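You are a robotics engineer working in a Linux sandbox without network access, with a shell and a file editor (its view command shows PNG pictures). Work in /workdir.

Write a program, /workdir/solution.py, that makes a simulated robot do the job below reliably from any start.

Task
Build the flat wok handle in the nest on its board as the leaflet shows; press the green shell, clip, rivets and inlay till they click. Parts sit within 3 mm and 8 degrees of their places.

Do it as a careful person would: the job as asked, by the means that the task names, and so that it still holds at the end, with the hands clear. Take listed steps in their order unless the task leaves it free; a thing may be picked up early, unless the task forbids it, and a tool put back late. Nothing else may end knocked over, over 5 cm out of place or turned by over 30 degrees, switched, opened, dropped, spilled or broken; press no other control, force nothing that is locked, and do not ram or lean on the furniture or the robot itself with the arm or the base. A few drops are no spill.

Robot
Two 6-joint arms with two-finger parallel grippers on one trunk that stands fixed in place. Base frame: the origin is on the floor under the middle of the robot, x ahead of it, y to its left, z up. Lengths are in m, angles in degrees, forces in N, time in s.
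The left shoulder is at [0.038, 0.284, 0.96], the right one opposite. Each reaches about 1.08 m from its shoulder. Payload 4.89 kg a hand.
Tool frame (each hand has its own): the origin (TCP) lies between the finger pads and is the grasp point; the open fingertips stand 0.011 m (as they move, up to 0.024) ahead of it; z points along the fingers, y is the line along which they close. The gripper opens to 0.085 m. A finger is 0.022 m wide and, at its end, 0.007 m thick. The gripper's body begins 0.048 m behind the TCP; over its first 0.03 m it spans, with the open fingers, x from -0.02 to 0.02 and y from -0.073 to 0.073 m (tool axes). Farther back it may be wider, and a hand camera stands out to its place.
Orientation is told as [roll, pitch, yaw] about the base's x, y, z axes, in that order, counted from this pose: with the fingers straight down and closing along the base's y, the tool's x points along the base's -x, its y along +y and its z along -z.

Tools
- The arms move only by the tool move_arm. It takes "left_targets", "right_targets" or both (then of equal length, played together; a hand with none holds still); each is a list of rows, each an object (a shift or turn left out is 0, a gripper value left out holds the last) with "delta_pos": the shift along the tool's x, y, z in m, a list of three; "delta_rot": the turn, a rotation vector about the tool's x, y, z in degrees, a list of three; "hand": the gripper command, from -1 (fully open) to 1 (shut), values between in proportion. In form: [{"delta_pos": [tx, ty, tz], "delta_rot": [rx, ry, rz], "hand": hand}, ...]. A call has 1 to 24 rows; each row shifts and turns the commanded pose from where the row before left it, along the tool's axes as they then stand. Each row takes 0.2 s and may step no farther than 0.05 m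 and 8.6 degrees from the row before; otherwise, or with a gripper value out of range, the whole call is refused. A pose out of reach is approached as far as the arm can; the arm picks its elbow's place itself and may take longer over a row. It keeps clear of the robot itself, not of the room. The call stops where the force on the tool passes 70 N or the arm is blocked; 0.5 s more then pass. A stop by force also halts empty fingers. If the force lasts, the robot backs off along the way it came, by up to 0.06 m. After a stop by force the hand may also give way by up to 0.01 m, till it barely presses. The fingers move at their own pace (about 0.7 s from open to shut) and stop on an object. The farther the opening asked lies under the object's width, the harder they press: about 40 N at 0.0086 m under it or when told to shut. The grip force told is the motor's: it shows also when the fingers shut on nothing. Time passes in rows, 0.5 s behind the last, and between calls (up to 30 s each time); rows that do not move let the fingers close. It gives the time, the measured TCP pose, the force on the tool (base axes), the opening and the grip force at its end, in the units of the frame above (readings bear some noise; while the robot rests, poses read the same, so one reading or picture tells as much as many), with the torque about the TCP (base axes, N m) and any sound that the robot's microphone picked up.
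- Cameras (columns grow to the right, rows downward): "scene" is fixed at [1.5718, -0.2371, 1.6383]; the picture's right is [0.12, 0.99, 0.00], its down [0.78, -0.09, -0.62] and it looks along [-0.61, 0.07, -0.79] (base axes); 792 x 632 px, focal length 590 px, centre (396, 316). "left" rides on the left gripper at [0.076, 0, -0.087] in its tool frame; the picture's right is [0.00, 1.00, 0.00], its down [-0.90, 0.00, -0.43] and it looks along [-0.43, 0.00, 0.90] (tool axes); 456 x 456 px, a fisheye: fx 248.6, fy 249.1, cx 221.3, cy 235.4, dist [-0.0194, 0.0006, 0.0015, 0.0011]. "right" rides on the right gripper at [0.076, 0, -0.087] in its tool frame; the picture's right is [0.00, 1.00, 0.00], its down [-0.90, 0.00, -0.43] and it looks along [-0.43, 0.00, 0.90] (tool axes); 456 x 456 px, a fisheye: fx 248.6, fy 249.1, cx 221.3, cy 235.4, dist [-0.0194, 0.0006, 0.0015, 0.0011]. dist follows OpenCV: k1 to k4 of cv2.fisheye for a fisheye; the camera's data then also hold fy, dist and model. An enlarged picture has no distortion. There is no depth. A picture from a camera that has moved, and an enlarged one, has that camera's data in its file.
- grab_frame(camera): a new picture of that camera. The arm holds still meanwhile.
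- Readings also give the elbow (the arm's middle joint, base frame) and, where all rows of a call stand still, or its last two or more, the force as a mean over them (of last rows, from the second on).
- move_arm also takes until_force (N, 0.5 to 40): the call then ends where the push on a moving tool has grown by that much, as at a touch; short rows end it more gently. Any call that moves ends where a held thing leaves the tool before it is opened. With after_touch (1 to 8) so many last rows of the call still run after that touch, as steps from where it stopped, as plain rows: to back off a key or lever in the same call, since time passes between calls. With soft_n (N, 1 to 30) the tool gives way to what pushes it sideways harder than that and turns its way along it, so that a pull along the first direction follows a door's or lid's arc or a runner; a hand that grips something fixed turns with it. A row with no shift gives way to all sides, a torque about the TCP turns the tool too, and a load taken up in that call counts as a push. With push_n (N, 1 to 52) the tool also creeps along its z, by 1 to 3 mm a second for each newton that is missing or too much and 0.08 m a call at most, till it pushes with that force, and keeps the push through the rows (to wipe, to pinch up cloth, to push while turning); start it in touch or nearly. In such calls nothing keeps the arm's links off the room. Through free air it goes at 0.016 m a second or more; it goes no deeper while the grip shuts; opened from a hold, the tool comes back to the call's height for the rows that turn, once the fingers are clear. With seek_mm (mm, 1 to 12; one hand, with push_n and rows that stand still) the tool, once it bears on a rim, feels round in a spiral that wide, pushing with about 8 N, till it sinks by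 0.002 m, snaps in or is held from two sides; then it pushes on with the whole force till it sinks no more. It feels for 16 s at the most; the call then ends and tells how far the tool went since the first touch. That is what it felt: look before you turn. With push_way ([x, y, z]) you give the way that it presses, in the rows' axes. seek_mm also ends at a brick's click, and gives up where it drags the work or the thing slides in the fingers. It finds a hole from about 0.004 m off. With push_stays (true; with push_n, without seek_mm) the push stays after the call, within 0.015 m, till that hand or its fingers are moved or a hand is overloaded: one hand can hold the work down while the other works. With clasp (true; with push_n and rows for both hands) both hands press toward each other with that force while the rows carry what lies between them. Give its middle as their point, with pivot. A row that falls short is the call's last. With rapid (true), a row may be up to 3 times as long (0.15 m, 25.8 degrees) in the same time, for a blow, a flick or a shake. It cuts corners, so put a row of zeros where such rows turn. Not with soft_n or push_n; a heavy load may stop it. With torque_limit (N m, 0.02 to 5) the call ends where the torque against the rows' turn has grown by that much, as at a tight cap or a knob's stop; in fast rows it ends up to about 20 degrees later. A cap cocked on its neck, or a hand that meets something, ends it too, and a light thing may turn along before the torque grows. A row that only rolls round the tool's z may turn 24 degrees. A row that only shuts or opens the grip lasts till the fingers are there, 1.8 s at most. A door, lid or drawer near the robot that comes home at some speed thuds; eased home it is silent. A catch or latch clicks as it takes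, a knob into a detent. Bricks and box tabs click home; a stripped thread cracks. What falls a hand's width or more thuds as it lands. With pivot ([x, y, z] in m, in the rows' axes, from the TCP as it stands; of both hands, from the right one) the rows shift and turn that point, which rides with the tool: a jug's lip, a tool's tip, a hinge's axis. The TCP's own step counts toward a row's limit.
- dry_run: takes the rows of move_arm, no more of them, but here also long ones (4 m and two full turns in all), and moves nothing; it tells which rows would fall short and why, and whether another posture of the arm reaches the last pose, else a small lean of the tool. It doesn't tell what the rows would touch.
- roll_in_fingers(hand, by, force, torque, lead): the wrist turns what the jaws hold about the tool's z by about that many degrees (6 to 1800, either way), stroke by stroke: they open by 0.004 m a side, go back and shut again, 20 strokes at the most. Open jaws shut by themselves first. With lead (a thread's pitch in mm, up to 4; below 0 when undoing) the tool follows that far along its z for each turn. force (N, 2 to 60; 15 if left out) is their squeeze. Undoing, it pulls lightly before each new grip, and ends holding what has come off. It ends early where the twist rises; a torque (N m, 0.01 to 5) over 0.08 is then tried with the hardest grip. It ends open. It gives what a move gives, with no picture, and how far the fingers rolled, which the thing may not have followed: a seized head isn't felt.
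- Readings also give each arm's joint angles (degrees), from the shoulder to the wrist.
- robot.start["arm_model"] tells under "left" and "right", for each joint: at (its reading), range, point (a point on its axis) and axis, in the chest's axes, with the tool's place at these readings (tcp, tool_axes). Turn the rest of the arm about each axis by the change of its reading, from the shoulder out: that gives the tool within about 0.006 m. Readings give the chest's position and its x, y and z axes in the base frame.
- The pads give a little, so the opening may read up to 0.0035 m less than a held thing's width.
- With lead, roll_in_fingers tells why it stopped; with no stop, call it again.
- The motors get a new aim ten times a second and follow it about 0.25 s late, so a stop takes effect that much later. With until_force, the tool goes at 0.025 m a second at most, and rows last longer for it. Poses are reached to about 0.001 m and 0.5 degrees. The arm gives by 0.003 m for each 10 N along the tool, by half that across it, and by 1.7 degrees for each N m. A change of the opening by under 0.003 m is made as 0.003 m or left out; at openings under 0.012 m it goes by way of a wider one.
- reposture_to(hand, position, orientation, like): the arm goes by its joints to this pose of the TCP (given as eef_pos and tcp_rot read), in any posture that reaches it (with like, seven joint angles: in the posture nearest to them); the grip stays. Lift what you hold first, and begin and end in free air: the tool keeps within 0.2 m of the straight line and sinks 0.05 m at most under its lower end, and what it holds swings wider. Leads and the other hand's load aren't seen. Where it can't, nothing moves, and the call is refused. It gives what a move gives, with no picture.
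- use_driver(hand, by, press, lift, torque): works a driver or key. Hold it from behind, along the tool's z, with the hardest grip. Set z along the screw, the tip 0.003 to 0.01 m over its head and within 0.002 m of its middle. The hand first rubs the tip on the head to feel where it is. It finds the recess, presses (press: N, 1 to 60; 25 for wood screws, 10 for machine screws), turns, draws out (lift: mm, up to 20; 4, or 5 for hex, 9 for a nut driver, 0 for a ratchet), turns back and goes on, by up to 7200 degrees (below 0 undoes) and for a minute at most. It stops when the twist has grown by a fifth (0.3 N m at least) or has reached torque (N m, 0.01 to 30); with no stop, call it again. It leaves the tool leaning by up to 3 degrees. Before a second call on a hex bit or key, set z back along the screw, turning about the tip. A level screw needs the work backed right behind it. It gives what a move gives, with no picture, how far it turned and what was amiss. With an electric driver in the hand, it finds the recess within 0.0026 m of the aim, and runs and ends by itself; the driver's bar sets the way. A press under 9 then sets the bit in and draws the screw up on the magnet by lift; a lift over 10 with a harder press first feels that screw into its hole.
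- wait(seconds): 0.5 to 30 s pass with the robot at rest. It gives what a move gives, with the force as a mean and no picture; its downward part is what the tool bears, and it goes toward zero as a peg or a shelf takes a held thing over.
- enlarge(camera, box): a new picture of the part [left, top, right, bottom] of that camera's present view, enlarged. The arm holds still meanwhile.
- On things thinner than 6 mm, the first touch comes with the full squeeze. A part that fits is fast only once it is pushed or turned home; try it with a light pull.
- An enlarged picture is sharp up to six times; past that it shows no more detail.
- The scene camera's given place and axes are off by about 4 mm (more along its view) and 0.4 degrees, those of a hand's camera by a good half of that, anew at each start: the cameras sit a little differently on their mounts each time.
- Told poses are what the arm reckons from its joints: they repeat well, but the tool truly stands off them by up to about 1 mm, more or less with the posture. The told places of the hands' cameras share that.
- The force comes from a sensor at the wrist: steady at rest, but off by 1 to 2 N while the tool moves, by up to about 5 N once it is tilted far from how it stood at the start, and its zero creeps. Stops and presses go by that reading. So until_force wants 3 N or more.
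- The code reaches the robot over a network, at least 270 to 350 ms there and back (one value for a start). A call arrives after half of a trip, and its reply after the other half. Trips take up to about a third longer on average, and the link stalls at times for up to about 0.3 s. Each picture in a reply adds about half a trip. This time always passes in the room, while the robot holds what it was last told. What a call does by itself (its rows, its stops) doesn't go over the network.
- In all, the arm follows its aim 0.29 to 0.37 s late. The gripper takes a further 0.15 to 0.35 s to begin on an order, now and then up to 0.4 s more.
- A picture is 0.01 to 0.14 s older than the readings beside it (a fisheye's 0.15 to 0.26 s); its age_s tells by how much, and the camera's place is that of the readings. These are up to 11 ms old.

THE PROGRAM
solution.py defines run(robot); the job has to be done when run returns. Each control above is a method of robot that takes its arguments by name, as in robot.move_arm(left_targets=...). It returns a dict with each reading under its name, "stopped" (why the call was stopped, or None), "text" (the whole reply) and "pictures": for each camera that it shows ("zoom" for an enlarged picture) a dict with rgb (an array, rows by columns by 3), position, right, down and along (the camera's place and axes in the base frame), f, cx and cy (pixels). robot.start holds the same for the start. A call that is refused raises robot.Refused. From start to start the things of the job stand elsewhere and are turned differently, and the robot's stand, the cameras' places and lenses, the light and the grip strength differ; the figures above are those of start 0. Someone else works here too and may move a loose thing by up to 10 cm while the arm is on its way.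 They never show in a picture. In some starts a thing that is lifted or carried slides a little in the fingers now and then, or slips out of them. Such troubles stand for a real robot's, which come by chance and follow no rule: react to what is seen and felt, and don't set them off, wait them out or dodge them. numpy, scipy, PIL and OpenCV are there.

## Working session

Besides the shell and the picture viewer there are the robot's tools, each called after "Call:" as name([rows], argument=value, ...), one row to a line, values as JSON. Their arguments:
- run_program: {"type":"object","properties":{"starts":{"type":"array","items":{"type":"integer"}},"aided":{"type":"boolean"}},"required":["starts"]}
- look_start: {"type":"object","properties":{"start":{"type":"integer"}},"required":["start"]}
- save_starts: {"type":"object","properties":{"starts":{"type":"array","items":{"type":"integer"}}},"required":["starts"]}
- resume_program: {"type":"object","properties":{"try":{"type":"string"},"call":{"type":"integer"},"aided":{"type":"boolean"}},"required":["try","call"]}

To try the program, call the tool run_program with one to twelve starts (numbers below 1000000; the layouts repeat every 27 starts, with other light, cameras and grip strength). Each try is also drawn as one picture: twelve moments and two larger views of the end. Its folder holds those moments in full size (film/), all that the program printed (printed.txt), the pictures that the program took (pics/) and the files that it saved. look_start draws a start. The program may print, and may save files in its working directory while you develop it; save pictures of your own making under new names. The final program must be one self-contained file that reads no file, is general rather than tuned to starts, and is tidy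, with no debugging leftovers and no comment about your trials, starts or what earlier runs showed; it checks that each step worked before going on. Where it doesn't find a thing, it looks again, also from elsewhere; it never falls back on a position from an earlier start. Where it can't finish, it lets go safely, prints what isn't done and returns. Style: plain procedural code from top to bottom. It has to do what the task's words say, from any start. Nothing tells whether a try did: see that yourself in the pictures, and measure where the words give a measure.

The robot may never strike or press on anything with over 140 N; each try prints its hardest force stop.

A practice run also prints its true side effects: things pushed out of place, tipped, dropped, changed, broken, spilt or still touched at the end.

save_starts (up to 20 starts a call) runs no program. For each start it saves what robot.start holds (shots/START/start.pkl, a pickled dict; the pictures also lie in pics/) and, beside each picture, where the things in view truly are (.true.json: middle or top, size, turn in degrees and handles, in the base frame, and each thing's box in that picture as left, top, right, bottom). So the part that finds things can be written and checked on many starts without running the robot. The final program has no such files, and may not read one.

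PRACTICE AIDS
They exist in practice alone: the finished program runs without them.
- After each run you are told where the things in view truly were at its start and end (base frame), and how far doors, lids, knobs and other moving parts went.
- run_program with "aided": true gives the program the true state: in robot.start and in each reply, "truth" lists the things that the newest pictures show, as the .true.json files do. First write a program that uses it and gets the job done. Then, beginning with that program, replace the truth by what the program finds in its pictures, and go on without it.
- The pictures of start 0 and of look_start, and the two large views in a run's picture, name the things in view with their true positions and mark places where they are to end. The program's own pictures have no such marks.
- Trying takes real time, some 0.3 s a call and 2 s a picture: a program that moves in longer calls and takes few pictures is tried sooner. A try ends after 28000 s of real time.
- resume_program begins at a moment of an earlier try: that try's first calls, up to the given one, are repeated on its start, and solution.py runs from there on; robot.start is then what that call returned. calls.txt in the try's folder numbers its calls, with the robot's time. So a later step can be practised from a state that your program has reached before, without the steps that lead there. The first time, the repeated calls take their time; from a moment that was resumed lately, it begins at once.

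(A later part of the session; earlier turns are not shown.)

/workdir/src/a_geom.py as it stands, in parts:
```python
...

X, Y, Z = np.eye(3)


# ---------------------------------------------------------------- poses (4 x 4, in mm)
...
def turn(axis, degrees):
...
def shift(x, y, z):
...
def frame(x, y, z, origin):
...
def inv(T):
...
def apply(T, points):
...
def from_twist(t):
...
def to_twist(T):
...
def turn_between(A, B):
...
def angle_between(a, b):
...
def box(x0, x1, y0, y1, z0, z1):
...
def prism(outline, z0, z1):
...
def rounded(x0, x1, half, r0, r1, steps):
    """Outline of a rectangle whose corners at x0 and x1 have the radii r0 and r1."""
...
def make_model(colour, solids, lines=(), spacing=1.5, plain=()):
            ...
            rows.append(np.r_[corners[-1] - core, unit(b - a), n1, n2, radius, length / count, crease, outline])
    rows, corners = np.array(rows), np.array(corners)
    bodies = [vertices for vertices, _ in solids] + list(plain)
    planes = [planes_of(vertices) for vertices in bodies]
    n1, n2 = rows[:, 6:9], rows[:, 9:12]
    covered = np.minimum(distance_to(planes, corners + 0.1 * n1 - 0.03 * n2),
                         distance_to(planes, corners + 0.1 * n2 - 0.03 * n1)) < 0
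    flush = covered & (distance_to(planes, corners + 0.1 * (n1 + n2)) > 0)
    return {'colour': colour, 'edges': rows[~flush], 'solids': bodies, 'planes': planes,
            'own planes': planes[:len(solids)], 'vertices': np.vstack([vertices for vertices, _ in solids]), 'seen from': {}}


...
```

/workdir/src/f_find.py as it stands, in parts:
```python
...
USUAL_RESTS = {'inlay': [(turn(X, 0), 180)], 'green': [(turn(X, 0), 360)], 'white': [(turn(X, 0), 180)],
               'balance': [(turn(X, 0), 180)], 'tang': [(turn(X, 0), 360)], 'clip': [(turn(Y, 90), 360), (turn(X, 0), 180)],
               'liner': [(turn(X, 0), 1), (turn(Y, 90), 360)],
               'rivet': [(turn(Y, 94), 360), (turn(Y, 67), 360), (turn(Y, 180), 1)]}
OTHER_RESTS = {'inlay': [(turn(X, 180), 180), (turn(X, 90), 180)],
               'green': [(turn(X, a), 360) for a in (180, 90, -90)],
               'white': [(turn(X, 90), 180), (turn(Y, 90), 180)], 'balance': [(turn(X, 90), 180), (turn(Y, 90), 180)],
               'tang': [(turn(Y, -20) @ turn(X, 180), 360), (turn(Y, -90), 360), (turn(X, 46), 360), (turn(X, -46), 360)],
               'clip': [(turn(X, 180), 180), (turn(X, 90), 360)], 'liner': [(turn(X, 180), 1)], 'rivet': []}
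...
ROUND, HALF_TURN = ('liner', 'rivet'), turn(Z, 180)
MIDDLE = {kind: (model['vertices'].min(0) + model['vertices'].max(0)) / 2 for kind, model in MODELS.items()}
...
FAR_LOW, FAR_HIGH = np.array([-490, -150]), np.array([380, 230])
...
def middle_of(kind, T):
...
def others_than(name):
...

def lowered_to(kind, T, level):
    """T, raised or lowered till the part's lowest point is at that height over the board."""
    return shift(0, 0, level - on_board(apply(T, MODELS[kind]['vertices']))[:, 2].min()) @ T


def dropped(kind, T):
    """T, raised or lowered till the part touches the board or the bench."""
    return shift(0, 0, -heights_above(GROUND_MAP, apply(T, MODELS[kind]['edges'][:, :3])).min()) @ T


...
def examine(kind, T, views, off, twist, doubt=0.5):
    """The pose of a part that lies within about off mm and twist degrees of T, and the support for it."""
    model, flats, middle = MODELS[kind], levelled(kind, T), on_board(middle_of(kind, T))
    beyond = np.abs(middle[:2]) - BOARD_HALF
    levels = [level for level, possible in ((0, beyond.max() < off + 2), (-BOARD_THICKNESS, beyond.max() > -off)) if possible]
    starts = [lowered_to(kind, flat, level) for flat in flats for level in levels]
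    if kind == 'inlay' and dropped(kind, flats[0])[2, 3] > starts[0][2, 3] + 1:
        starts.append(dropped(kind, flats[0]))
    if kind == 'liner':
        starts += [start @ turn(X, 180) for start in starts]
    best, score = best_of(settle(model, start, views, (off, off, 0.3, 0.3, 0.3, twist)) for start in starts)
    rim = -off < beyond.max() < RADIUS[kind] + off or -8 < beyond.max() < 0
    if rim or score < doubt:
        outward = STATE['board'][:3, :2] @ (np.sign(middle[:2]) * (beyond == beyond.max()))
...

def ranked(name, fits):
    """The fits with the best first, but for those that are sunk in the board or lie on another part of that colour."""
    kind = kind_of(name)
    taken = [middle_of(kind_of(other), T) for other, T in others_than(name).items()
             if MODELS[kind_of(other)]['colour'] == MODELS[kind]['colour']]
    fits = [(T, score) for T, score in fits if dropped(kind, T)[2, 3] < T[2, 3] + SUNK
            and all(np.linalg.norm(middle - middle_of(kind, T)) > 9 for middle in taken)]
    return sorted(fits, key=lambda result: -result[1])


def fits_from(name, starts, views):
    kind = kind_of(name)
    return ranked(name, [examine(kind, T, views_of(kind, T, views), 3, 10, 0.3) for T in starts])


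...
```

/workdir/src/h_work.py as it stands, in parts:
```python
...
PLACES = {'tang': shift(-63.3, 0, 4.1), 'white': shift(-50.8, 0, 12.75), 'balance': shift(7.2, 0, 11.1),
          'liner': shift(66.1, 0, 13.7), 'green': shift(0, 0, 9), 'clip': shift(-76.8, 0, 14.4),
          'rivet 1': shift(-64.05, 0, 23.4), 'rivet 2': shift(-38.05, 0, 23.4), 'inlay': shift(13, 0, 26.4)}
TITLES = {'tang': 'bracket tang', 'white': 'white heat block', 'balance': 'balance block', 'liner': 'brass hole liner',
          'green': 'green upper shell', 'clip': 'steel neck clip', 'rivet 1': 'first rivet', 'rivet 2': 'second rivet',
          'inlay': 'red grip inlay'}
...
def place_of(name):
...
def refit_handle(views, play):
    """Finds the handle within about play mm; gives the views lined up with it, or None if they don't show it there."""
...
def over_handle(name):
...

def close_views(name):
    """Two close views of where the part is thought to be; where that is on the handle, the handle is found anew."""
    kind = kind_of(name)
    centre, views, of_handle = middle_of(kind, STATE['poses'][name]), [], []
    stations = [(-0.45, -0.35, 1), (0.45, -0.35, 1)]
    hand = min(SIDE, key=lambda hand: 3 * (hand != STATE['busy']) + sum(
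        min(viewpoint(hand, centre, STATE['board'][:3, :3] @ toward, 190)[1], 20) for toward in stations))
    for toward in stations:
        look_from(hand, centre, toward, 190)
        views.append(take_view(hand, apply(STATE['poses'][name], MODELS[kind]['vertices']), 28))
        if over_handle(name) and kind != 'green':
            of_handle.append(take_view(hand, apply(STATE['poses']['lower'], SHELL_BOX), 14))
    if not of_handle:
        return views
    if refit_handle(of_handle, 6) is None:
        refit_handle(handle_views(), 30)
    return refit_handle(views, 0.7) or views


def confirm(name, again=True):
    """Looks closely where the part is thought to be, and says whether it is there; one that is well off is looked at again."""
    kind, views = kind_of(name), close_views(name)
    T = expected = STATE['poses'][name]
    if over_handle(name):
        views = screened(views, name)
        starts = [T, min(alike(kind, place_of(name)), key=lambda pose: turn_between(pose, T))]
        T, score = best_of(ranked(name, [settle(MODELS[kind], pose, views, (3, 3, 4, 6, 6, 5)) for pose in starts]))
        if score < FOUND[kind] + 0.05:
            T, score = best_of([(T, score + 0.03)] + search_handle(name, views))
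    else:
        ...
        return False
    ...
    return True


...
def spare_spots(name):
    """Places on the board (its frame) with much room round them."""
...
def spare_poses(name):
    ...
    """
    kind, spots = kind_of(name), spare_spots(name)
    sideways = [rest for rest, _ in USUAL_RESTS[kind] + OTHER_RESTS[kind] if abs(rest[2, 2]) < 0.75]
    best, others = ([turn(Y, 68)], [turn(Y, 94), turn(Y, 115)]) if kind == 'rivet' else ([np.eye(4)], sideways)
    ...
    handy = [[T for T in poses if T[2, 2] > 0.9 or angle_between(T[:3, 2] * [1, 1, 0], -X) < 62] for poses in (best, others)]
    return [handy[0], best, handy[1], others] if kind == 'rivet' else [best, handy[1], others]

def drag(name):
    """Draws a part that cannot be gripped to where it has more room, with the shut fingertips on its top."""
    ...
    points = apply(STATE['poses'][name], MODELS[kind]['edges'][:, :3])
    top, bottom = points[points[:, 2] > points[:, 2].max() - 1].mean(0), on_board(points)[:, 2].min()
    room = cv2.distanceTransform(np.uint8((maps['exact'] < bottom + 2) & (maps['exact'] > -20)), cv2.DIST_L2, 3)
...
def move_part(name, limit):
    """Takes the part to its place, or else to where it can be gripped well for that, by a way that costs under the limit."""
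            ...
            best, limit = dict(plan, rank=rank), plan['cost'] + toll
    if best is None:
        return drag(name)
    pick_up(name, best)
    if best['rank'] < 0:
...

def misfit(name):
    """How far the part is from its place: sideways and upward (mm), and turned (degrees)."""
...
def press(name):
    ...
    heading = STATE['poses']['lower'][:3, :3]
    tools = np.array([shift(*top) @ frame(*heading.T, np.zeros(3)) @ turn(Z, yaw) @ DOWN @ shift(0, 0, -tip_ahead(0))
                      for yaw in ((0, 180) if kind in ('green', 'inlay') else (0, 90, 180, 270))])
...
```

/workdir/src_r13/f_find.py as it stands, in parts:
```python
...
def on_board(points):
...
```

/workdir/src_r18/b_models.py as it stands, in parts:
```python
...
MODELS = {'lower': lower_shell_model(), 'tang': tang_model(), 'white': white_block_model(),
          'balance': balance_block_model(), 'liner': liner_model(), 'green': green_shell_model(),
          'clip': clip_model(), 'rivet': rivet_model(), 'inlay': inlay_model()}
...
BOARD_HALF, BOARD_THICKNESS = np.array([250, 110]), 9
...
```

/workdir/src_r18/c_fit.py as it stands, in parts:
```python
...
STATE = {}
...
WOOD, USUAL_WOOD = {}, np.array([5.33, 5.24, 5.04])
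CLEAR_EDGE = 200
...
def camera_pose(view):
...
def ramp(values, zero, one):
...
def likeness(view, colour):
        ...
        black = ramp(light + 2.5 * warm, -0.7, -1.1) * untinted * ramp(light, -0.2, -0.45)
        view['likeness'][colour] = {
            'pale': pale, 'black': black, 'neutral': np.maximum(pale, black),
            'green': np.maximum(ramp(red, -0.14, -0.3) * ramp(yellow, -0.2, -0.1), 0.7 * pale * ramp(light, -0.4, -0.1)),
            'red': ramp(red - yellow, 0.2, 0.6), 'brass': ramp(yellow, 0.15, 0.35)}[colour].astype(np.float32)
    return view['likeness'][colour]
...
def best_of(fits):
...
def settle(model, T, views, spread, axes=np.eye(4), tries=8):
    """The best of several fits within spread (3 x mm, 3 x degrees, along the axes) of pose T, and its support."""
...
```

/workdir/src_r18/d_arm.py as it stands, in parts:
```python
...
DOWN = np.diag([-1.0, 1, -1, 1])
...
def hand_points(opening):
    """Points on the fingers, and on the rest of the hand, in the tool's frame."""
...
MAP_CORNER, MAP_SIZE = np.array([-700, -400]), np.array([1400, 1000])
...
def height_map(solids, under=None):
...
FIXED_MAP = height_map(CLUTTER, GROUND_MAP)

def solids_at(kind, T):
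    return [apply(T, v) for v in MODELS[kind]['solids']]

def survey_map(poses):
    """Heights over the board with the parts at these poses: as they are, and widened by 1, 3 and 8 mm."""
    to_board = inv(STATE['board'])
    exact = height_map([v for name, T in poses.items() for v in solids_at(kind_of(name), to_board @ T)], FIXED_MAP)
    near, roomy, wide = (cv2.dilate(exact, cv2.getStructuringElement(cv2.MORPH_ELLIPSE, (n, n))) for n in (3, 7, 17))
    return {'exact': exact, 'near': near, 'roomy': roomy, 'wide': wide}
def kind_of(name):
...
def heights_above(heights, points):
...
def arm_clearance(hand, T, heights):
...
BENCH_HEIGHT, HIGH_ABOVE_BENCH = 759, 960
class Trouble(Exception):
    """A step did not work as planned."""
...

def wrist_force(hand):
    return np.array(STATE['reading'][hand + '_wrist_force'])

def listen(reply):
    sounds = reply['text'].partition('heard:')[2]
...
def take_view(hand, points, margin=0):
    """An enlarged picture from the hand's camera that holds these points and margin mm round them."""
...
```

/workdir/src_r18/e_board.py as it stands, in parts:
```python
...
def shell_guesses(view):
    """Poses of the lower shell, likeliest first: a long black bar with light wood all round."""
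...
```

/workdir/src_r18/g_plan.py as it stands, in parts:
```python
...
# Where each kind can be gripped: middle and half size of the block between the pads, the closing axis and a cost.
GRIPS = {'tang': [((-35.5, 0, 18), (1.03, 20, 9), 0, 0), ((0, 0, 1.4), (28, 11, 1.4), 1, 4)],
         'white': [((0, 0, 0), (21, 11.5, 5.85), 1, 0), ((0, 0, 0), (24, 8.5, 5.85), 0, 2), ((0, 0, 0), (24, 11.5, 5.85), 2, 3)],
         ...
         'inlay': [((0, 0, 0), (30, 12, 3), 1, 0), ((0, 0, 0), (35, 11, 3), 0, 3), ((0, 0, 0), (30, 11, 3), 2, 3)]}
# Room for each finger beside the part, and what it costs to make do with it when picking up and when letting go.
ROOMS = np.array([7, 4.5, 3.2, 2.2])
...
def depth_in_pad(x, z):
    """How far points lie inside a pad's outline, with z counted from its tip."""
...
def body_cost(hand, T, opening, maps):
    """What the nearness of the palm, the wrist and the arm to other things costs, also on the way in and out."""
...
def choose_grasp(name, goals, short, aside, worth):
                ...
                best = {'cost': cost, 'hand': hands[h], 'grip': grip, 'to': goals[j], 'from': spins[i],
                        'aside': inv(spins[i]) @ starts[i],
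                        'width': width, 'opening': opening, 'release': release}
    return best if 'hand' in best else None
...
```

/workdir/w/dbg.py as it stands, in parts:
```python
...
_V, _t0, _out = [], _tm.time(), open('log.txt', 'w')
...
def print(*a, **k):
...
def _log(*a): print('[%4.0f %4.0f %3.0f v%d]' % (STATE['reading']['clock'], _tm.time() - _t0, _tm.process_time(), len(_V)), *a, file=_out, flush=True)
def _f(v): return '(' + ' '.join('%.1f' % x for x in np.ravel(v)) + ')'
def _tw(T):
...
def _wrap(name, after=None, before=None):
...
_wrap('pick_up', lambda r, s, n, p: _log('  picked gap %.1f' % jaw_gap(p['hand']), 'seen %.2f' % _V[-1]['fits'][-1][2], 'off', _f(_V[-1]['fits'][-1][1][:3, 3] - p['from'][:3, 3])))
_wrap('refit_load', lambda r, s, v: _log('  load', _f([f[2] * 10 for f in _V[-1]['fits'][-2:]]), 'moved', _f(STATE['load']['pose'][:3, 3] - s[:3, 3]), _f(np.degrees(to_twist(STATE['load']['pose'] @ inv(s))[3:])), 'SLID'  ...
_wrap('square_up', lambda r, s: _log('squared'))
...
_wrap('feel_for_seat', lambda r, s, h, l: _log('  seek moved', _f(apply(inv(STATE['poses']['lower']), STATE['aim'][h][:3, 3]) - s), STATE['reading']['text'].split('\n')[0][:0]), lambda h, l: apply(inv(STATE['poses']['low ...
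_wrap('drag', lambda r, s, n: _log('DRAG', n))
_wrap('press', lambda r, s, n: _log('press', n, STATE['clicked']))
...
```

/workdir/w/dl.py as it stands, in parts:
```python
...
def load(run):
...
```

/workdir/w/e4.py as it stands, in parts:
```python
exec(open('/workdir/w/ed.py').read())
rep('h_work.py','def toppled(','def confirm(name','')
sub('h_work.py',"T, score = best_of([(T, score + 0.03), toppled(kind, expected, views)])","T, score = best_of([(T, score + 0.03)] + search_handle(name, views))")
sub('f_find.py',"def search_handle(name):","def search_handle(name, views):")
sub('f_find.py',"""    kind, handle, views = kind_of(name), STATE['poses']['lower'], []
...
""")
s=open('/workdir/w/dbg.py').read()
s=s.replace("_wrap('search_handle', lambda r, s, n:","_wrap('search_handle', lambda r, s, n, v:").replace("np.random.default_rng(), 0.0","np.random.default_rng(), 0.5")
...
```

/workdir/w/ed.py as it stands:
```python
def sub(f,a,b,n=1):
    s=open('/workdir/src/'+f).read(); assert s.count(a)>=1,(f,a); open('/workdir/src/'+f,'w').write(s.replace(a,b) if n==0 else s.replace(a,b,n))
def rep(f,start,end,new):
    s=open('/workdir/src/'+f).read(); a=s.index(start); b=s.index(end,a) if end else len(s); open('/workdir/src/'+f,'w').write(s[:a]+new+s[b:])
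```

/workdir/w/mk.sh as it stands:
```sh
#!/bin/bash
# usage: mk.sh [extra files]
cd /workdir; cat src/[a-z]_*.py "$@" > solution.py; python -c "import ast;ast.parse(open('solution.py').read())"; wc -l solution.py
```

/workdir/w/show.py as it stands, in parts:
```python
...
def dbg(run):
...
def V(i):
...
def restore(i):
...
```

```bash
cd /workdir; python - <<'E'
exec(open('w/ed.py').read())
rep('f_find.py','def ranked(','def fits_from(','''def ranked(name, fits):
    """The fits with the best first, but for those that lie on another part of that colour."""
    kind = kind_of(name)
    taken = np.reshape([middle_of(kind_of(other), T) for other, T in others_than(name).items()
                        if MODELS[kind_of(other)]['colour'] == MODELS[kind]['colour']], (-1, 3))
    fits = [(T, score) for T, score in fits if (np.linalg.norm(taken - middle_of(kind, T), axis=1) > 9).all()]
    return sorted(fits, key=lambda result: -result[1])


''')
sub('h_work.py','''        T, score = best_of(ranked(name, [settle(MODELS[kind], pose, views, (3, 3, 4, 6, 6, 5)) for pose in starts]))
''','''        fits = ranked(name, [settle(MODELS[kind], pose, views, (3, 3, 4, 6, 6, 5)) for pose in starts])
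        T, score = best_of(result for result in fits if height_of(kind, result[0]) > -2.5)
''')
rep('f_find.py','def lowered_to(','def dropped(','''def height_of(kind, T):
    """How far the part's lowest point is over the board."""
    return on_board(apply(T, MODELS[kind]['vertices']))[:, 2].min()


def lowered_to(kind, T, level):
    """T, raised or lowered till the part's lowest point is at that height over the board."""
    return shift(0, 0, level - height_of(kind, T)) @ T


''')
sub('h_work.py','''    if best is None:
        return drag(name)
''','''    if best is None and over_handle(name):
        raise Trouble('there is no way to grip it')
    if best is None:
        return drag(name)
''')
sub('h_work.py',"top, bottom = points[points[:, 2] > points[:, 2].max() - 1].mean(0), on_board(points)[:, 2].min()","top, bottom = points[points[:, 2] > points[:, 2].max() - 1].mean(0), height_of(kind, STATE['poses'][name])")
E
python - <<'E'
s=open('/workdir/w/dbg.py').read()
s=s.replace("""_f([f[2] * 10 for f in _V[-1]['fits'][-2:]])""","""_f([f[2] * 10 for f in _V[-1]['fits'][-3:]])""")
s=s.replace("_wrap('drag',","_wrap('set_board', lambda r, s, T: _log('BOARD', _f(STATE['board'][:3, 3])))\n_wrap('drag',")
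open('/workdir/w/dbg.py','w').write(s)
E
cat w/t17.py; cat > w/t23.py <<'E'
exec(open('/workdir/w/show.py').read().split("if __name__")[0])
# wide handle search on recorded whole views after the board slid
for run,ids in (('018_start118',(44,46)),('018_start217',(45,47))):
    dbg(run); restore(ids[0]); print([D['V'][i]['by'] for i in ids]); old=STATE['poses']['lower']; b=STATE['board']
    t=time.time(); r=refit_handle([V(i) for i in ids],30); print(run,r is not None,to_twist(inv(old)@STATE['poses']['lower']),to_twist(inv(b)@STATE['board']),time.time()-t)
# white beside the handle
for run,ids in (('018_start118',(35,37)),('018_start217',(36,38))):
    dbg(run); restore(ids[0]); close_views=lambda n:[V(i) for i in ids]
    t=time.time(); r=confirm('white',False); print(run,r,misfit('white'),time.time()-t)
    STATE.update(busy='right',tried=[],detour=np.inf)
    pick_up=lambda n,p: print({k:p[k] for k in('cost','hand','width','opening','rank')}); set_down=insert=lambda *a:0; drag=lambda n:print('drag')
    move_part('white',32)
E
python w/t23.py
```

```text
exec(open('/workdir/w/show.py').read().split("if __name__")[0])
for r,i,n in (('107',111,'rivet 2'),('107',118,'rivet 2'),('118',108,'rivet 1'),('118',115,'rivet 1')):
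    dbg('017_start'+r); restore(i); vs=[V(i),V(i+2)]; wide=[V(i+1),V(i+3)]
    refit_handle(wide,6); close_views=lambda n: refit_handle(vs,.7); t=time.time()
    print(r,confirm(n),np.array(misfit(n)),'%.1fs'%(time.time()-t))
    STATE.update(tried=[],detour=np.inf,busy='right'); p=choose_grasp(n,alike('rivet',place_of(n)),3,0,35)
    print(p and (p['cost'],p['hand'],p['width'],angle_between((p['from']@p['grip'])[:3,2],-Z),angle_between((p['to']@p['grip'])[:3,2],-Z)))
['close_views', 'close_views']
018_start118 True [-12.03  17.63   0.     0.     0.    -0.  ] [-11.5   17.52   0.     0.     0.     0.  ] 0.47048449516296387
['close_views', 'close_views']
018_start217 True [-8.62 14.47  0.    0.    0.   -0.01] [-7.91 15.25  0.    0.    0.   -0.01] 0.4458189010620117
018_start118 True (np.float64(1.8077868326786641), np.float64(-6.963519364094054), np.float64(7.582967247261422)) 0.4652407169342041Traceback (most recent call last):
  File "/workdir/w/t23.py", line 12, in <module>
    move_part('white',32)
    ~~~~~~~~~^^^^^^^^^^^^
  File "/workdir/src/h_work.py", line 385, in move_part
    raise Trouble('there is no way to grip it')
Trouble: there is no way to grip it
```

```bash
cd /workdir; python - <<'E'
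exec(open('w/ed.py').read())
sub('h_work.py',"for result in fits if height_of(kind, result[0]) > -2.5)","for result in fits if not sunk(name, result[0]))")
sub('h_work.py','def close_views(','''def sunk(name, T):
    """Whether the part would be deeper in the handle than it can get."""
    _, y, z = apply(inv(place_of(name)) @ T, MIDDLE[kind_of(name)]) - MIDDLE[kind_of(name)]
    return abs(y) < 12 and z < -4


def close_views(''')
E
python w/t23.py
```

```text
['close_views', 'close_views']
018_start118 True [-12.03  17.63   0.     0.     0.    -0.  ] [-11.5   17.52   0.     0.     0.     0.  ] 0.4575233459472656
['close_views', 'close_views']
018_start217 True [-8.62 14.47  0.    0.    0.   -0.01] [-7.91 15.25  0.    0.    0.   -0.01] 0.49771904945373535
018_start118 True (np.float64(36.61877817823526), np.float64(-1.5333714243009808), np.float64(22.55858985812767)) 6.209350824356079
{'cost': np.float64(3.21000670566012), 'hand': 'right', 'width': 48, 'opening': np.float64(62.0), 'rank': -1}
018_start217 True (np.float64(37.6782997529193), np.float64(-1.7174536926371502), np.float64(22.69268809221943)) 6.307927131652832
{'cost': np.float64(3.094462659163344), 'hand': 'right', 'width': 48, 'opening': np.float64(62.0), 'rank': -1}
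```

```bash
cd /workdir; wc -l src/*; w/mk.sh; awk 'length>120{print FILENAME":"FNR": "$0}' src/*.py; python -m pyflakes solution.py 2>&1 | head
```

```text
  187 src/a_geom.py
   79 src/b_models.py
  223 src/c_fit.py
  367 src/d_arm.py
  134 src/e_board.py
  234 src/f_find.py
  148 src/g_plan.py
  539 src/h_work.py
 1911 total
1911 solution.py
src/a_geom.py:141:             'own planes': planes[:len(solids)], 'vertices': np.vstack([vertices for vertices, _ in solids]), 'seen from': {}}
src/b_models.py:21:     solids = [(prism(rounded(-83, 83, 18, 1, 15, 4), 12, 14.4), 0.3), (prism(rounded(68, 83, 18, 0, 15, 4), 0, 12), 0.3)]
src/c_fit.py:50:         logs = np.log(cv2.GaussianBlur(np.float32(view['rgb']), (0, 0), 0.8) + 12) - WOOD.get(view['camera'], USUAL_WOOD)
src/c_fit.py:57:             'green': np.maximum(ramp(red, -0.14, -0.3) * ramp(yellow, -0.2, -0.1), 0.7 * pale * ramp(light, -0.4, -0.1)),
src/c_fit.py:97:     gx, gy = (np.float32(sample(view[g], line - side) + sample(view[g], line + side)) / CLEAR_EDGE for g in ('gx', 'gy'))
src/c_fit.py:179:         view['maps'][colour, cell] = cv2.addWeighted(cv2.addWeighted(flat, 0.35, near, 0.45, 0), 1, far, 0.2, 0).reshape(maps.shape)
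src/c_fit.py:194:     x, y, z = np.float32(lens @ edges['seen'][picks].T)[..., None] + np.float32(lens @ (offsets @ camera_pose(view)[:3, :3]).T)[:, None]
src/c_fit.py:198:     found = maps.take((np.int32((16 * edges['sorts'][picks] + way) * height)[:, None] + y) * width + x, mode='clip') * inside
src/c_fit.py:212:         turned = from_twist(np.r_[0, 0, 0, axes[:3, :3] @ np.radians(spread[3:] * random.uniform(-1, 1, 3) * (i > 0))]) @ T
src/d_arm.py:13:     """The arm's posture at the tool poses T: its angles, a cost (infinite out of reach) and the middles of its links."""
src/d_arm.py:37:     links = [wrist, (wrist + end) / 2, end, (end + corner) / 2] + [corner + k * (knee - corner) for k in (-.1, 0, .15, .3, .5)]
src/d_arm.py:228:         count = int(max(1, np.ceil(np.linalg.norm(move[:3]) / step), np.ceil(np.degrees(np.linalg.norm(move[3:])) / 8.4)))
src/d_arm.py:231:             rows.append({'delta_pos': (part[:3, 3] / 1000).tolist(), 'delta_rot': np.degrees(move[3:] / count).tolist()})
src/e_board.py:41:         means = [cv2.filter2D(image, -1, np.float32(area / area.sum())) for image, area in zip([dark] + 4 * [wood], areas)]
src/e_board.py:109:         for guess in shell_guesses(take_view('right', box(x - 240, x + 260, y - 240, y + 310, BENCH_HEIGHT, BENCH_HEIGHT))):
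src/f_find.py:7:                'balance': [(turn(X, 0), 180)], 'tang': [(turn(X, 0), 360)], 'clip': [(turn(Y, 90), 360), (turn(X, 0), 180)],
src/f_find.py:13:                'tang': [(turn(Y, -20) @ turn(X, 180), 360), (turn(Y, -90), 360), (turn(X, 46), 360), (turn(X, -46), 360)],
src/f_find.py:16: FOUND = {'inlay': 0.42, 'green': 0.28, 'liner': 0.42, 'rivet': 0.37, 'white': 0.48, 'tang': 0.37, 'balance': 0.4, 'clip': 0.48}
src/f_find.py:69:     levels = [level for level, possible in ((0, beyond.max() < off + 2), (-BOARD_THICKNESS, beyond.max() > -off)) if possible]
src/f_find.py:79:         leaning = [dropped(kind, turned_about(middle_of(kind, T), np.cross(Z, outward), tilt) @ flats[0]) for tilt in (15, 30)]
src/f_find.py:100:     spots = np.stack([x, y, np.where((np.abs(x) < BOARD_HALF[0]) & (np.abs(y) < BOARD_HALF[1]), 0, -BOARD_THICKNESS)], -1)
src/f_find.py:101:     others = height_map([v for other, T in others_than(name).items() for v in solids_at(kind_of(other), inv(STATE['board']) @ T)])
src/g_plan.py:7:          'white': [((0, 0, 0), (21, 11.5, 5.85), 1, 0), ((0, 0, 0), (24, 8.5, 5.85), 0, 2), ((0, 0, 0), (24, 11.5, 5.85), 2, 3)],
src/g_plan.py:8:          'balance': [((0, 0, 0), (20, 13.5, 5.5), 1, 0), ((0, 0, 0), (22, 11.5, 5.5), 0, 2), ((0, 0, 0), (20, 11.5, 7), 2, 3)],
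src/g_plan.py:12:          'clip': [((0, 0, 0), (5, 20.4, 10.9), 1, 0), ((0, 0, 10), (5, 18, 0.9), 0, 4), ((0, 0, 10), (5, 10, 0.9), 2, 4)],
src/g_plan.py:13:          'rivet': [((0, 0, 2.9), (0, 6, 2.9), 1, 0), ((0, 0, -3.2), (0, 3.35, 3.2), 1, 4), ((0, 0, -0.7), (2, 2, 7.35), 2, 5)],
src/g_plan.py:26:     """The ways to set the pads on a part: for each grip and lean, the tool's poses in the part's frame and their costs."""
src/g_plan.py:38:             on_face, on_bulges = ((points @ axes[:3, [0, 2]]).T[:, None] - places.T[..., None] for points in (face, bulges))
src/g_plan.py:40:             good = (held.mean(1) > 0.15 * full) & (held.max(1) > 0.99) & (depth_in_pad(*on_bulges).max(1, initial=-9) < -1)
src/g_plan.py:52:     """Points round both fingers as they open from that width, in slices, and the room beside the part that each needs."""
src/g_plan.py:67:     points = np.float32(outlines @ tools[0, :3, :3].T) + np.float32(tools[:, None, None, :3, 3] - [*MAP_CORNER - 0.5, 0])
src/g_plan.py:90:     palm, arm = heights_above(maps['wide'], apply(T, hand_points(opening)[1])).min(), arm_clearance(hand, T, maps['wide'])
src/g_plan.py:105:     None if there is no way that costs less than worth. With aside, the fingers come down so many mm off the part's middle, and push it clear as they close.
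src/g_plan.py:139:             cost += body_cost(hands[h], starts[i] @ grip, opening, with_part) + body_cost(hands[h], raised[j] @ grip, release, around)
src/h_work.py:37:                if np.linalg.norm(T[:3, 3] - centre) < 160 and kind not in ('lower', 'green') for planes in MODELS[kind]['planes']]
src/h_work.py:99:     """Looks closely where the part is thought to be, and says whether it is there; one that is well off is looked at again."""
src/h_work.py:125:     areas += [(FAR_LOW, np.array([-60, FAR_HIGH[1]]), STATIONS[0]), (np.array([-80, FAR_LOW[1]]), FAR_HIGH, STATIONS[1])]
src/h_work.py:217:     slides = [settle(model, gripped, [view], (2.5, 0.5, 6, 1, k * tilt, 1), tool, tries) for k, tries in ((0.5, 5), (4, 12))]
src/h_work.py:259:     shell, above = STATE['poses']['lower'], shift(0, 0, 75) @ place_of(STATE['load']['name']) @ inv(STATE['load']['pose'])
src/h_work.py:342:     best, others = ([lowered_to(kind, STATE['board'] @ shift(*spot) @ turn(Z, heading) @ rest @ shift(*-MIDDLE[kind]), 0) @ spin
src/h_work.py:345:     handy = [[T for T in poses if T[2, 2] > 0.9 or angle_between(T[:3, 2] * [1, 1, 0], -X) < 62] for poses in (best, others)]
src/h_work.py:367:         if all(heights_above(maps['near'], apply(T, hand_points(0)[0])).min() > 0.8 and body_cost(hand, T, 0, maps) < 9 for T in ends):
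src/h_work.py:381:     """Takes the part to its place, or else to where it can be gripped well for that, by a way that costs under the limit."""
src/h_work.py:414:     tools = np.array([STATE['poses']['lower'] @ shift(x, 0, 3 + tip_ahead(SHELL_WIDTH)) @ DOWN for x in (-58, -48, -68)])
src/h_work.py:458:     spots = [lowered_to(load['kind'], shift(*apply(STATE['board'], spot) - middle) @ part, 0) for spot in spare_spots(load['name'])]
src/h_work.py:533:         print('Stopped: %s. Not done: %s.' % (trouble, ', '.join(TITLES[name] for name in PLACES if name not in STATE['done'])))
python3.13: No module named pyflakes
```

```bash
cd /workdir; cp -r src src_pre_tidy; python - <<'E'
exec(open('w/ed.py').read())
A,B,C,Dd,Ee,F,G,H='a_geom.py b_models.py c_fit.py d_arm.py e_board.py f_find.py g_plan.py h_work.py'.split()
sub(A,"""    return {'colour': colour, 'edges': rows[~flush], 'solids': bodies, 'planes': planes,
            'own planes': planes[:len(solids)], 'vertices': np.vstack([vertices for vertices, _ in solids]), 'seen from': {}}""",
"""    return {'colour': colour, 'edges': rows[~flush], 'solids': bodies, 'vertices': np.vstack(bodies[:len(solids)]),
            'planes': planes, 'own planes': planes[:len(solids)], 'seen from': {}}""")
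sub(B,"""0.3), (prism(rounded(68, 83, 18, 0, 15, 4), 0, 12), 0.3)]""","""0.3),
              (prism(rounded(68, 83, 18, 0, 15, 4), 0, 12), 0.3)]""")
sub(C,"""        logs = np.log(cv2.GaussianBlur(np.float32(view['rgb']), (0, 0), 0.8) + 12) - WOOD.get(view['camera'], USUAL_WOOD)
""","""        logs = np.log(cv2.GaussianBlur(np.float32(view['rgb']), (0, 0), 0.8) + 12)
        logs = logs - WOOD.get(view['camera'], USUAL_WOOD)
""")
sub(C,"""        view['likeness'][colour] = {
            'pale': pale, 'black': black, 'neutral': np.maximum(pale, black),
            'green': np.maximum(ramp(red, -0.14, -0.3) * ramp(yellow, -0.2, -0.1), 0.7 * pale * ramp(light, -0.4, -0.1)),
""","""        green, glare = ramp(red, -0.14, -0.3) * ramp(yellow, -0.2, -0.1), 0.7 * pale * ramp(light, -0.4, -0.1)
        view['likeness'][colour] = {
            'pale': pale, 'black': black, 'neutral': np.maximum(pale, black), 'green': np.maximum(green, glare),
""")
sub(C,"""line + side)) / CLEAR_EDGE for g in ('gx', 'gy'))""","""line + side)) / CLEAR_EDGE
              for g in ('gx', 'gy'))""")
sub(C,"""        view['maps'][colour, cell] = cv2.addWeighted(cv2.addWeighted(flat, 0.35, near, 0.45, 0), 1, far, 0.2, 0).reshape(maps.shape)
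""","""        blend = cv2.addWeighted(cv2.addWeighted(flat, 0.35, near, 0.45, 0), 1, far, 0.2, 0)
        view['maps'][colour, cell] = blend.reshape(maps.shape)
""")
sub(C,"""    x, y, z = np.float32(lens @ edges['seen'][picks].T)[..., None] + np.float32(lens @ (offsets @ camera_pose(view)[:3, :3]).T)[:, None]
""","""    moves = np.float32(lens @ (offsets @ camera_pose(view)[:3, :3]).T)
    x, y, z = np.float32(lens @ edges['seen'][picks].T)[..., None] + moves[:, None]
""")
sub(C,"""    found = maps.take((np.int32((16 * edges['sorts'][picks] + way) * height)[:, None] + y) * width + x, mode='clip') * inside
""","""    first_row = np.int32((16 * edges['sorts'][picks] + way) * height)
    found = maps.take((first_row[:, None] + y) * width + x, mode='clip') * inside
""")
sub(C,"""        turned = from_twist(np.r_[0, 0, 0, axes[:3, :3] @ np.radians(spread[3:] * random.uniform(-1, 1, 3) * (i > 0))]) @ T
""","""        angles = np.radians(spread[3:] * random.uniform(-1, 1, 3) * (i > 0))
        turned = from_twist(np.r_[0, 0, 0, axes[:3, :3] @ angles]) @ T
""")
sub(Dd,"its angles, a cost (infinite out of reach) and the middles of its links","its angles, a cost (infinite out of reach) and points in its links")
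sub(Dd,"""(end + corner) / 2] + [corner + k * (knee - corner) for k in (-.1, 0, .15, .3, .5)]""","""(end + corner) / 2]
    links += [corner + k * (knee - corner) for k in (-0.1, 0, 0.15, 0.3, 0.5)]""")
sub(Dd,"""        count = int(max(1, np.ceil(np.linalg.norm(move[:3]) / step), np.ceil(np.degrees(np.linalg.norm(move[3:])) / 8.4)))
""","""        count = int(max(1, np.ceil(np.linalg.norm(move[:3]) / step), np.ceil(turn_between(here, goal) / 8.4)))
""")
sub(Dd,"""/ 1000).tolist(), 'delta_rot': np.degrees""","""/ 1000).tolist(),
                         'delta_rot': np.degrees""")
sub(Ee,"""area.sum())) for image, area in zip([dark]""","""area.sum()))
                 for image, area in zip([dark]""")
sub(Ee,"""        for guess in shell_guesses(take_view('right', box(x - 240, x + 260, y - 240, y + 310, BENCH_HEIGHT, BENCH_HEIGHT))):
""","""        overview = take_view('right', box(x - 240, x + 260, y - 240, y + 310, BENCH_HEIGHT, BENCH_HEIGHT))
        for guess in shell_guesses(overview):
""")
sub(F,"""'tang': [(turn(X, 0), 360)], 'clip': [(turn(Y, 90), 360), (turn(X, 0), 180)],
               'liner':""","""'tang': [(turn(X, 0), 360)],
               'clip': [(turn(Y, 90), 360), (turn(X, 0), 180)], 'liner':""")
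sub(F,"""(turn(Y, -90), 360), (turn(X, 46), 360)""","""(turn(Y, -90), 360),
                        (turn(X, 46), 360)""")
sub(F,"""'rivet': 0.37, 'white': 0.48""","""'rivet': 0.37,
         'white': 0.48""")
sub(F,"""    levels = [level for level, possible in ((0, beyond.max() < off + 2), (-BOARD_THICKNESS, beyond.max() > -off)) if possible]
""","""    possible = {0: beyond.max() < off + 2, -BOARD_THICKNESS: beyond.max() > -off}
""")
sub(F,"for flat in flats for level in levels]","for flat in flats for level in possible if possible[level]]")
sub(F,"""tilt) @ flats[0]) for tilt in (15, 30)]""","""tilt) @ flats[0])
                   for tilt in (15, 30)]""")
sub(F,"""    spots = np.stack([x, y, np.where((np.abs(x) < BOARD_HALF[0]) & (np.abs(y) < BOARD_HALF[1]), 0, -BOARD_THICKNESS)], -1)
    others = height_map([v for other, T in others_than(name).items() for v in solids_at(kind_of(other), inv(STATE['board']) @ T)])
""","""    beside_board = (np.abs(x) >= BOARD_HALF[0]) | (np.abs(y) >= BOARD_HALF[1])
    spots = np.stack([x, y, -BOARD_THICKNESS * beside_board], -1)
    others = height_map(solids_of(others_than(name)))
""")
rep(Dd,"def solids_at(","def survey_map(",'''def solids_of(poses):
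    """The solids of the parts at these poses, in the board's frame."""
    to_board = inv(STATE['board'])
    return [apply(to_board @ T, v) for name, T in poses.items() for v in MODELS[kind_of(name)]['solids']]


''')
sub(Dd,"""    to_board = inv(STATE['board'])
    exact = height_map([v for name, T in poses.items() for v in solids_at(kind_of(name), to_board @ T)], FIXED_MAP)
""","""    exact = height_map(solids_of(poses), FIXED_MAP)
""")
rep(G,"GRIPS = {","# Room for each","""ORIGIN = (0, 0, 0)
GRIPS = {
    'tang': [((-35.5, 0, 18), (1.03, 20, 9), 0, 0), ((0, 0, 1.4), (28, 11, 1.4), 1, 4)],
    'white': [(ORIGIN, (21, 11.5, 5.85), 1, 0), (ORIGIN, (24, 8.5, 5.85), 0, 2), (ORIGIN, (24, 11.5, 5.85), 2, 3)],
    'balance': [(ORIGIN, (20, 13.5, 5.5), 1, 0), (ORIGIN, (22, 11.5, 5.5), 0, 2), (ORIGIN, (20, 11.5, 7), 2, 3)],
    'liner': [(ORIGIN, (0, 7.65, 8.6), 1, 0), (ORIGIN, (6, 6, 9.6), 2, 3)],
    'green': [((x, 0, 7.2), (20, 18, 7.2), 1, abs(x) / 12) for x in (0, -35, 35, -60)]
    + [((0, 0, 7.2), (20, 18, 7.8), 2, 5)],
    'clip': [(ORIGIN, (5, 20.4, 10.9), 1, 0), ((0, 0, 10), (5, 18, 0.9), 0, 4), ((0, 0, 10), (5, 10, 0.9), 2, 4)],
    'rivet': [((0, 0, 2.9), (0, 6, 2.9), 1, 0), ((0, 0, -3.2), (0, 3.35, 3.2), 1, 4),
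              ((0, 0, -0.7), (2, 2, 7.35), 2, 5)],
    'inlay': [(ORIGIN, (30, 12, 3), 1, 0), (ORIGIN, (35, 11, 3), 0, 3), (ORIGIN, (30, 11, 3), 2, 3)]}
""")
sub(G,"ORIGIN = (0, 0, 0)\n","")
sub(A,"X, Y, Z = np.eye(3)\n","X, Y, Z = np.eye(3)\nORIGIN = np.zeros(3)\n")
for f in (G,H): sub(f,"np.zeros(3))","ORIGIN)",0)
sub(G,"for each grip and lean, the tool's poses in the part's frame and their costs.","for each grip and lean, tool poses in the part's frame and their costs.")
sub(G,"""places.T[..., None] for points in (face, bulges))""","""places.T[..., None]
                                  for points in (face, bulges))""")
sub(G,"""(held.max(1) > 0.99) & (depth_in_pad(*on_bulges).max(1, initial=-9) < -1)""","""(held.max(1) > 0.99)
            good &= depth_in_pad(*on_bulges).max(1, initial=-9) < -1""")
sub(G,"Points round both fingers as they open from that width, in slices, and the room beside the part that each needs.","Points round both fingers, in slices from that width outward: through the fingers, then at each of the ROOMS.")
sub(G,"""    points = np.float32(outlines @ tools[0, :3, :3].T) + np.float32(tools[:, None, None, :3, 3] - [*MAP_CORNER - 0.5, 0])
""","""    places = np.float32(tools[:, None, None, :3, 3] - [*MAP_CORNER - 0.5, 0])
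    points = np.float32(outlines @ tools[0, :3, :3].T) + places
""")
sub(G,"""    palm, arm = heights_above(maps['wide'], apply(T, hand_points(opening)[1])).min(), arm_clearance(hand, T, maps['wide'])
""","""    palm = heights_above(maps['wide'], apply(T, hand_points(opening)[1])).min()
    arm = arm_clearance(hand, T, maps['wide'])
""")
sub(G,"""less than worth. With aside, the fingers come down so many mm off the part's middle, and push it clear as they close.""","""less than worth.
    With aside, the fingers come down so many mm off the part's middle, and push it clear as they close.""")
sub(G,"""opening, with_part) + body_cost(hands[h]""","""opening, with_part)
            cost += body_cost(hands[h]""")
sub(G,"""                        'aside': inv(spins[i]) @ starts[i],
                        'width'""","""                        'aside': inv(spins[i]) @ starts[i], 'width'""")
sub(H,"""not in ('lower', 'green') for planes in MODELS[kind]['planes']]""","""not in ('lower', 'green')
               for planes in MODELS[kind]['planes']]""")
sub(H,"Looks closely where the part is thought to be, and says whether it is there; one that is well off is looked at again.","Says whether a close look finds the part where it is thought to be; one that is well off is looked at again.")
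sub(H,"""STATIONS[0]), (np.array([-80, FAR_LOW[1]])""","""STATIONS[0]),
              (np.array([-80, FAR_LOW[1]])""")
sub(H,"""1), tool, tries) for k, tries in""","""1), tool, tries)
              for k, tries in""")
sub(H,"""    shell, above = STATE['poses']['lower'], shift(0, 0, 75) @ place_of(STATE['load']['name']) @ inv(STATE['load']['pose'])
""","""    shell, load = STATE['poses']['lower'], STATE['load']
    above = shift(0, 0, 75) @ place_of(load['name']) @ inv(load['pose'])
""")
rep(H,"    kind, spots = kind_of(name), spare_spots(name)\n","    return [handy[0], best","""    kind = kind_of(name)
    spots = [STATE['board'] @ shift(*spot) @ turn(Z, way) for spot in spare_spots(name) for way in range(0, 360, 30)]
    spins = (np.eye(4), HALF_TURN) if kind in ROUND else (np.eye(4),)
    sideways = [rest for rest, _ in USUAL_RESTS[kind] + OTHER_RESTS[kind] if abs(rest[2, 2]) < 0.75]
    best, others = ([turn(Y, 68)], [turn(Y, 94), turn(Y, 115)]) if kind == 'rivet' else ([np.eye(4)], sideways)
    best, others = ([lowered_to(kind, spot @ rest @ shift(*-MIDDLE[kind]), 0) @ spin
                     for spot, rest, spin in product(spots, rests, spins)] for rests in (best, others))
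    handy = [[T for T in poses if T[2, 2] > 0.9 or angle_between(T[:3, 2] * [1, 1, 0], -X) < 62]
             for poses in (best, others)]
""")
sub(H,""".min() > 0.8 and body_cost(hand, T, 0, maps) < 9 for T in ends)""",""".min() > 0.8
               and body_cost(hand, T, 0, maps) < 9 for T in ends)""")
sub(H,"Takes the part to its place, or else to where it can be gripped well for that, by a way that costs under the limit.","Takes the part to its place, or else to where it can be gripped for that, at a cost under the limit.")
sub(H,"""@ DOWN for x in (-58, -48, -68)])""","""@ DOWN
                      for x in (-58, -48, -68)])""")
sub(H,"""@ part, 0) for spot in spare_spots(load['name'])]""","""@ part, 0)
             for spot in spare_spots(load['name'])]""")
sub(H,"""        print('Stopped: %s. Not done: %s.' % (trouble, ', '.join(TITLES[name] for name in PLACES if name not in STATE['done'])))
""","""        missing = ', '.join(TITLES[name] for name in PLACES if name not in STATE['done'])
        print('Stopped: %s. Not done: %s.' % (trouble, missing))
""")
s=open('/workdir/src/'+A).read()
open('/workdir/src/'+A,'w').write('''"""Builds the flat wok handle in the nest on its board.

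The parts are found by fitting edge models to enlarged pictures of the hand cameras. Each is gripped, lined up with the
handle by sight, lowered into its place by touch, pressed home if it clicks, and looked at before the next is taken.
Lengths are in mm and angles in degrees.
"""
'''+s)
E
awk 'length>120{print FILENAME":"FNR": "$0}' src/*.py; grep -n "solids_at" src/*.py w/*.py | cut -c1-80; w/mk.sh; python w/t23.py; python - <<'E'
import ast,builtins,symtable
src=open('/workdir/solution.py').read(); t=ast.parse(src)
top={n.name for n in t.body if isinstance(n,(ast.FunctionDef,ast.ClassDef))}
for n in t.body:
    if isinstance(n,ast.Assign): top|={x.id for tg in n.targets for x in ast.walk(tg) if isinstance(x,ast.Name)}
    if isinstance(n,(ast.Import,ast.ImportFrom)): top|={(a.asname or a.name) for a in n.names}
used={n.id for n in ast.walk(t) if isinstance(n,ast.Name) and isinstance(n.ctx,ast.Load)}
print('unused',top-used)
def walk(s):
    for y in s.get_symbols():
        if y.is_global() and y.get_name() not in top and not hasattr(builtins,y.get_name()): print('undefined',s.get_name(),y.get_name())
    for c in s.get_children(): walk(c)
walk(symtable.symtable(src,'s','exec'))
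for f in t.body:
    if isinstance(f,ast.FunctionDef):
        st={n.id for n in ast.walk(f) if isinstance(n,ast.Name) and isinstance(n.ctx,ast.Store)}|{a.arg for a in f.args.args}
        ld={n.id for n in ast.walk(f) if isinstance(n,ast.Name) and isinstance(n.ctx,ast.Load)}
        if st-ld-{'_'}: print('unused local',f.name,st-ld-{'_'})
        if st&top: print('shadow',f.name,st&top)
E
```

```text
1951 solution.py
['close_views', 'close_views']
018_start118 True [-12.03  17.63   0.     0.     0.    -0.  ] [-11.5   17.52   0.     0.     0.     0.  ] 0.7150442600250244
['close_views', 'close_views']
018_start217 True [-8.62 14.47  0.    0.    0.   -0.01] [-7.91 15.25  0.    0.    0.   -0.01] 0.6743869781494141
018_start118 True (np.float64(36.61877817823526), np.float64(-1.5333714243009808), np.float64(22.55858985812767)) 5.917255878448486
{'cost': np.float64(3.21000670566012), 'hand': 'right', 'width': 48, 'opening': np.float64(62.0), 'rank': -1}
018_start217 True (np.float64(37.6782997529193), np.float64(-1.7174536926371502), np.float64(22.69268809221943)) 6.085627555847168
{'cost': np.float64(3.094462659163344), 'hand': 'right', 'width': 48, 'opening': np.float64(62.0), 'rank': -1}
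unused {'wrist_force', 'run'}
undefined top x
undefined top y
undefined top z
undefined top v
undefined top yaw
undefined top lean
undefined top azimuth
undefined top a
undefined top kind
undefined top model
shadow fit {'misfit'}
shadow adjust_mount {'misfit'}
```

```bash
cd /workdir; python - <<'E'
exec(open('w/ed.py').read())
rep('d_arm.py','def wrist_force(','def listen(','')
sub('h_work.py','misfit(name)','deviation(name)',0)
s=open('w/dbg.py').read()
s=s.replace("def _f(v):","def wrist_force(hand): return np.array(STATE['reading'][hand + '_wrist_force'])\ndef _f(v):").replace("misfit(n)","deviation(n)")
open('w/dbg.py','w').write(s)
E
sed -i 's/misfit(/deviation(/' w/t23.py w/t17.py; w/mk.sh w/dbg.py
```

```text
2029 solution.py
```

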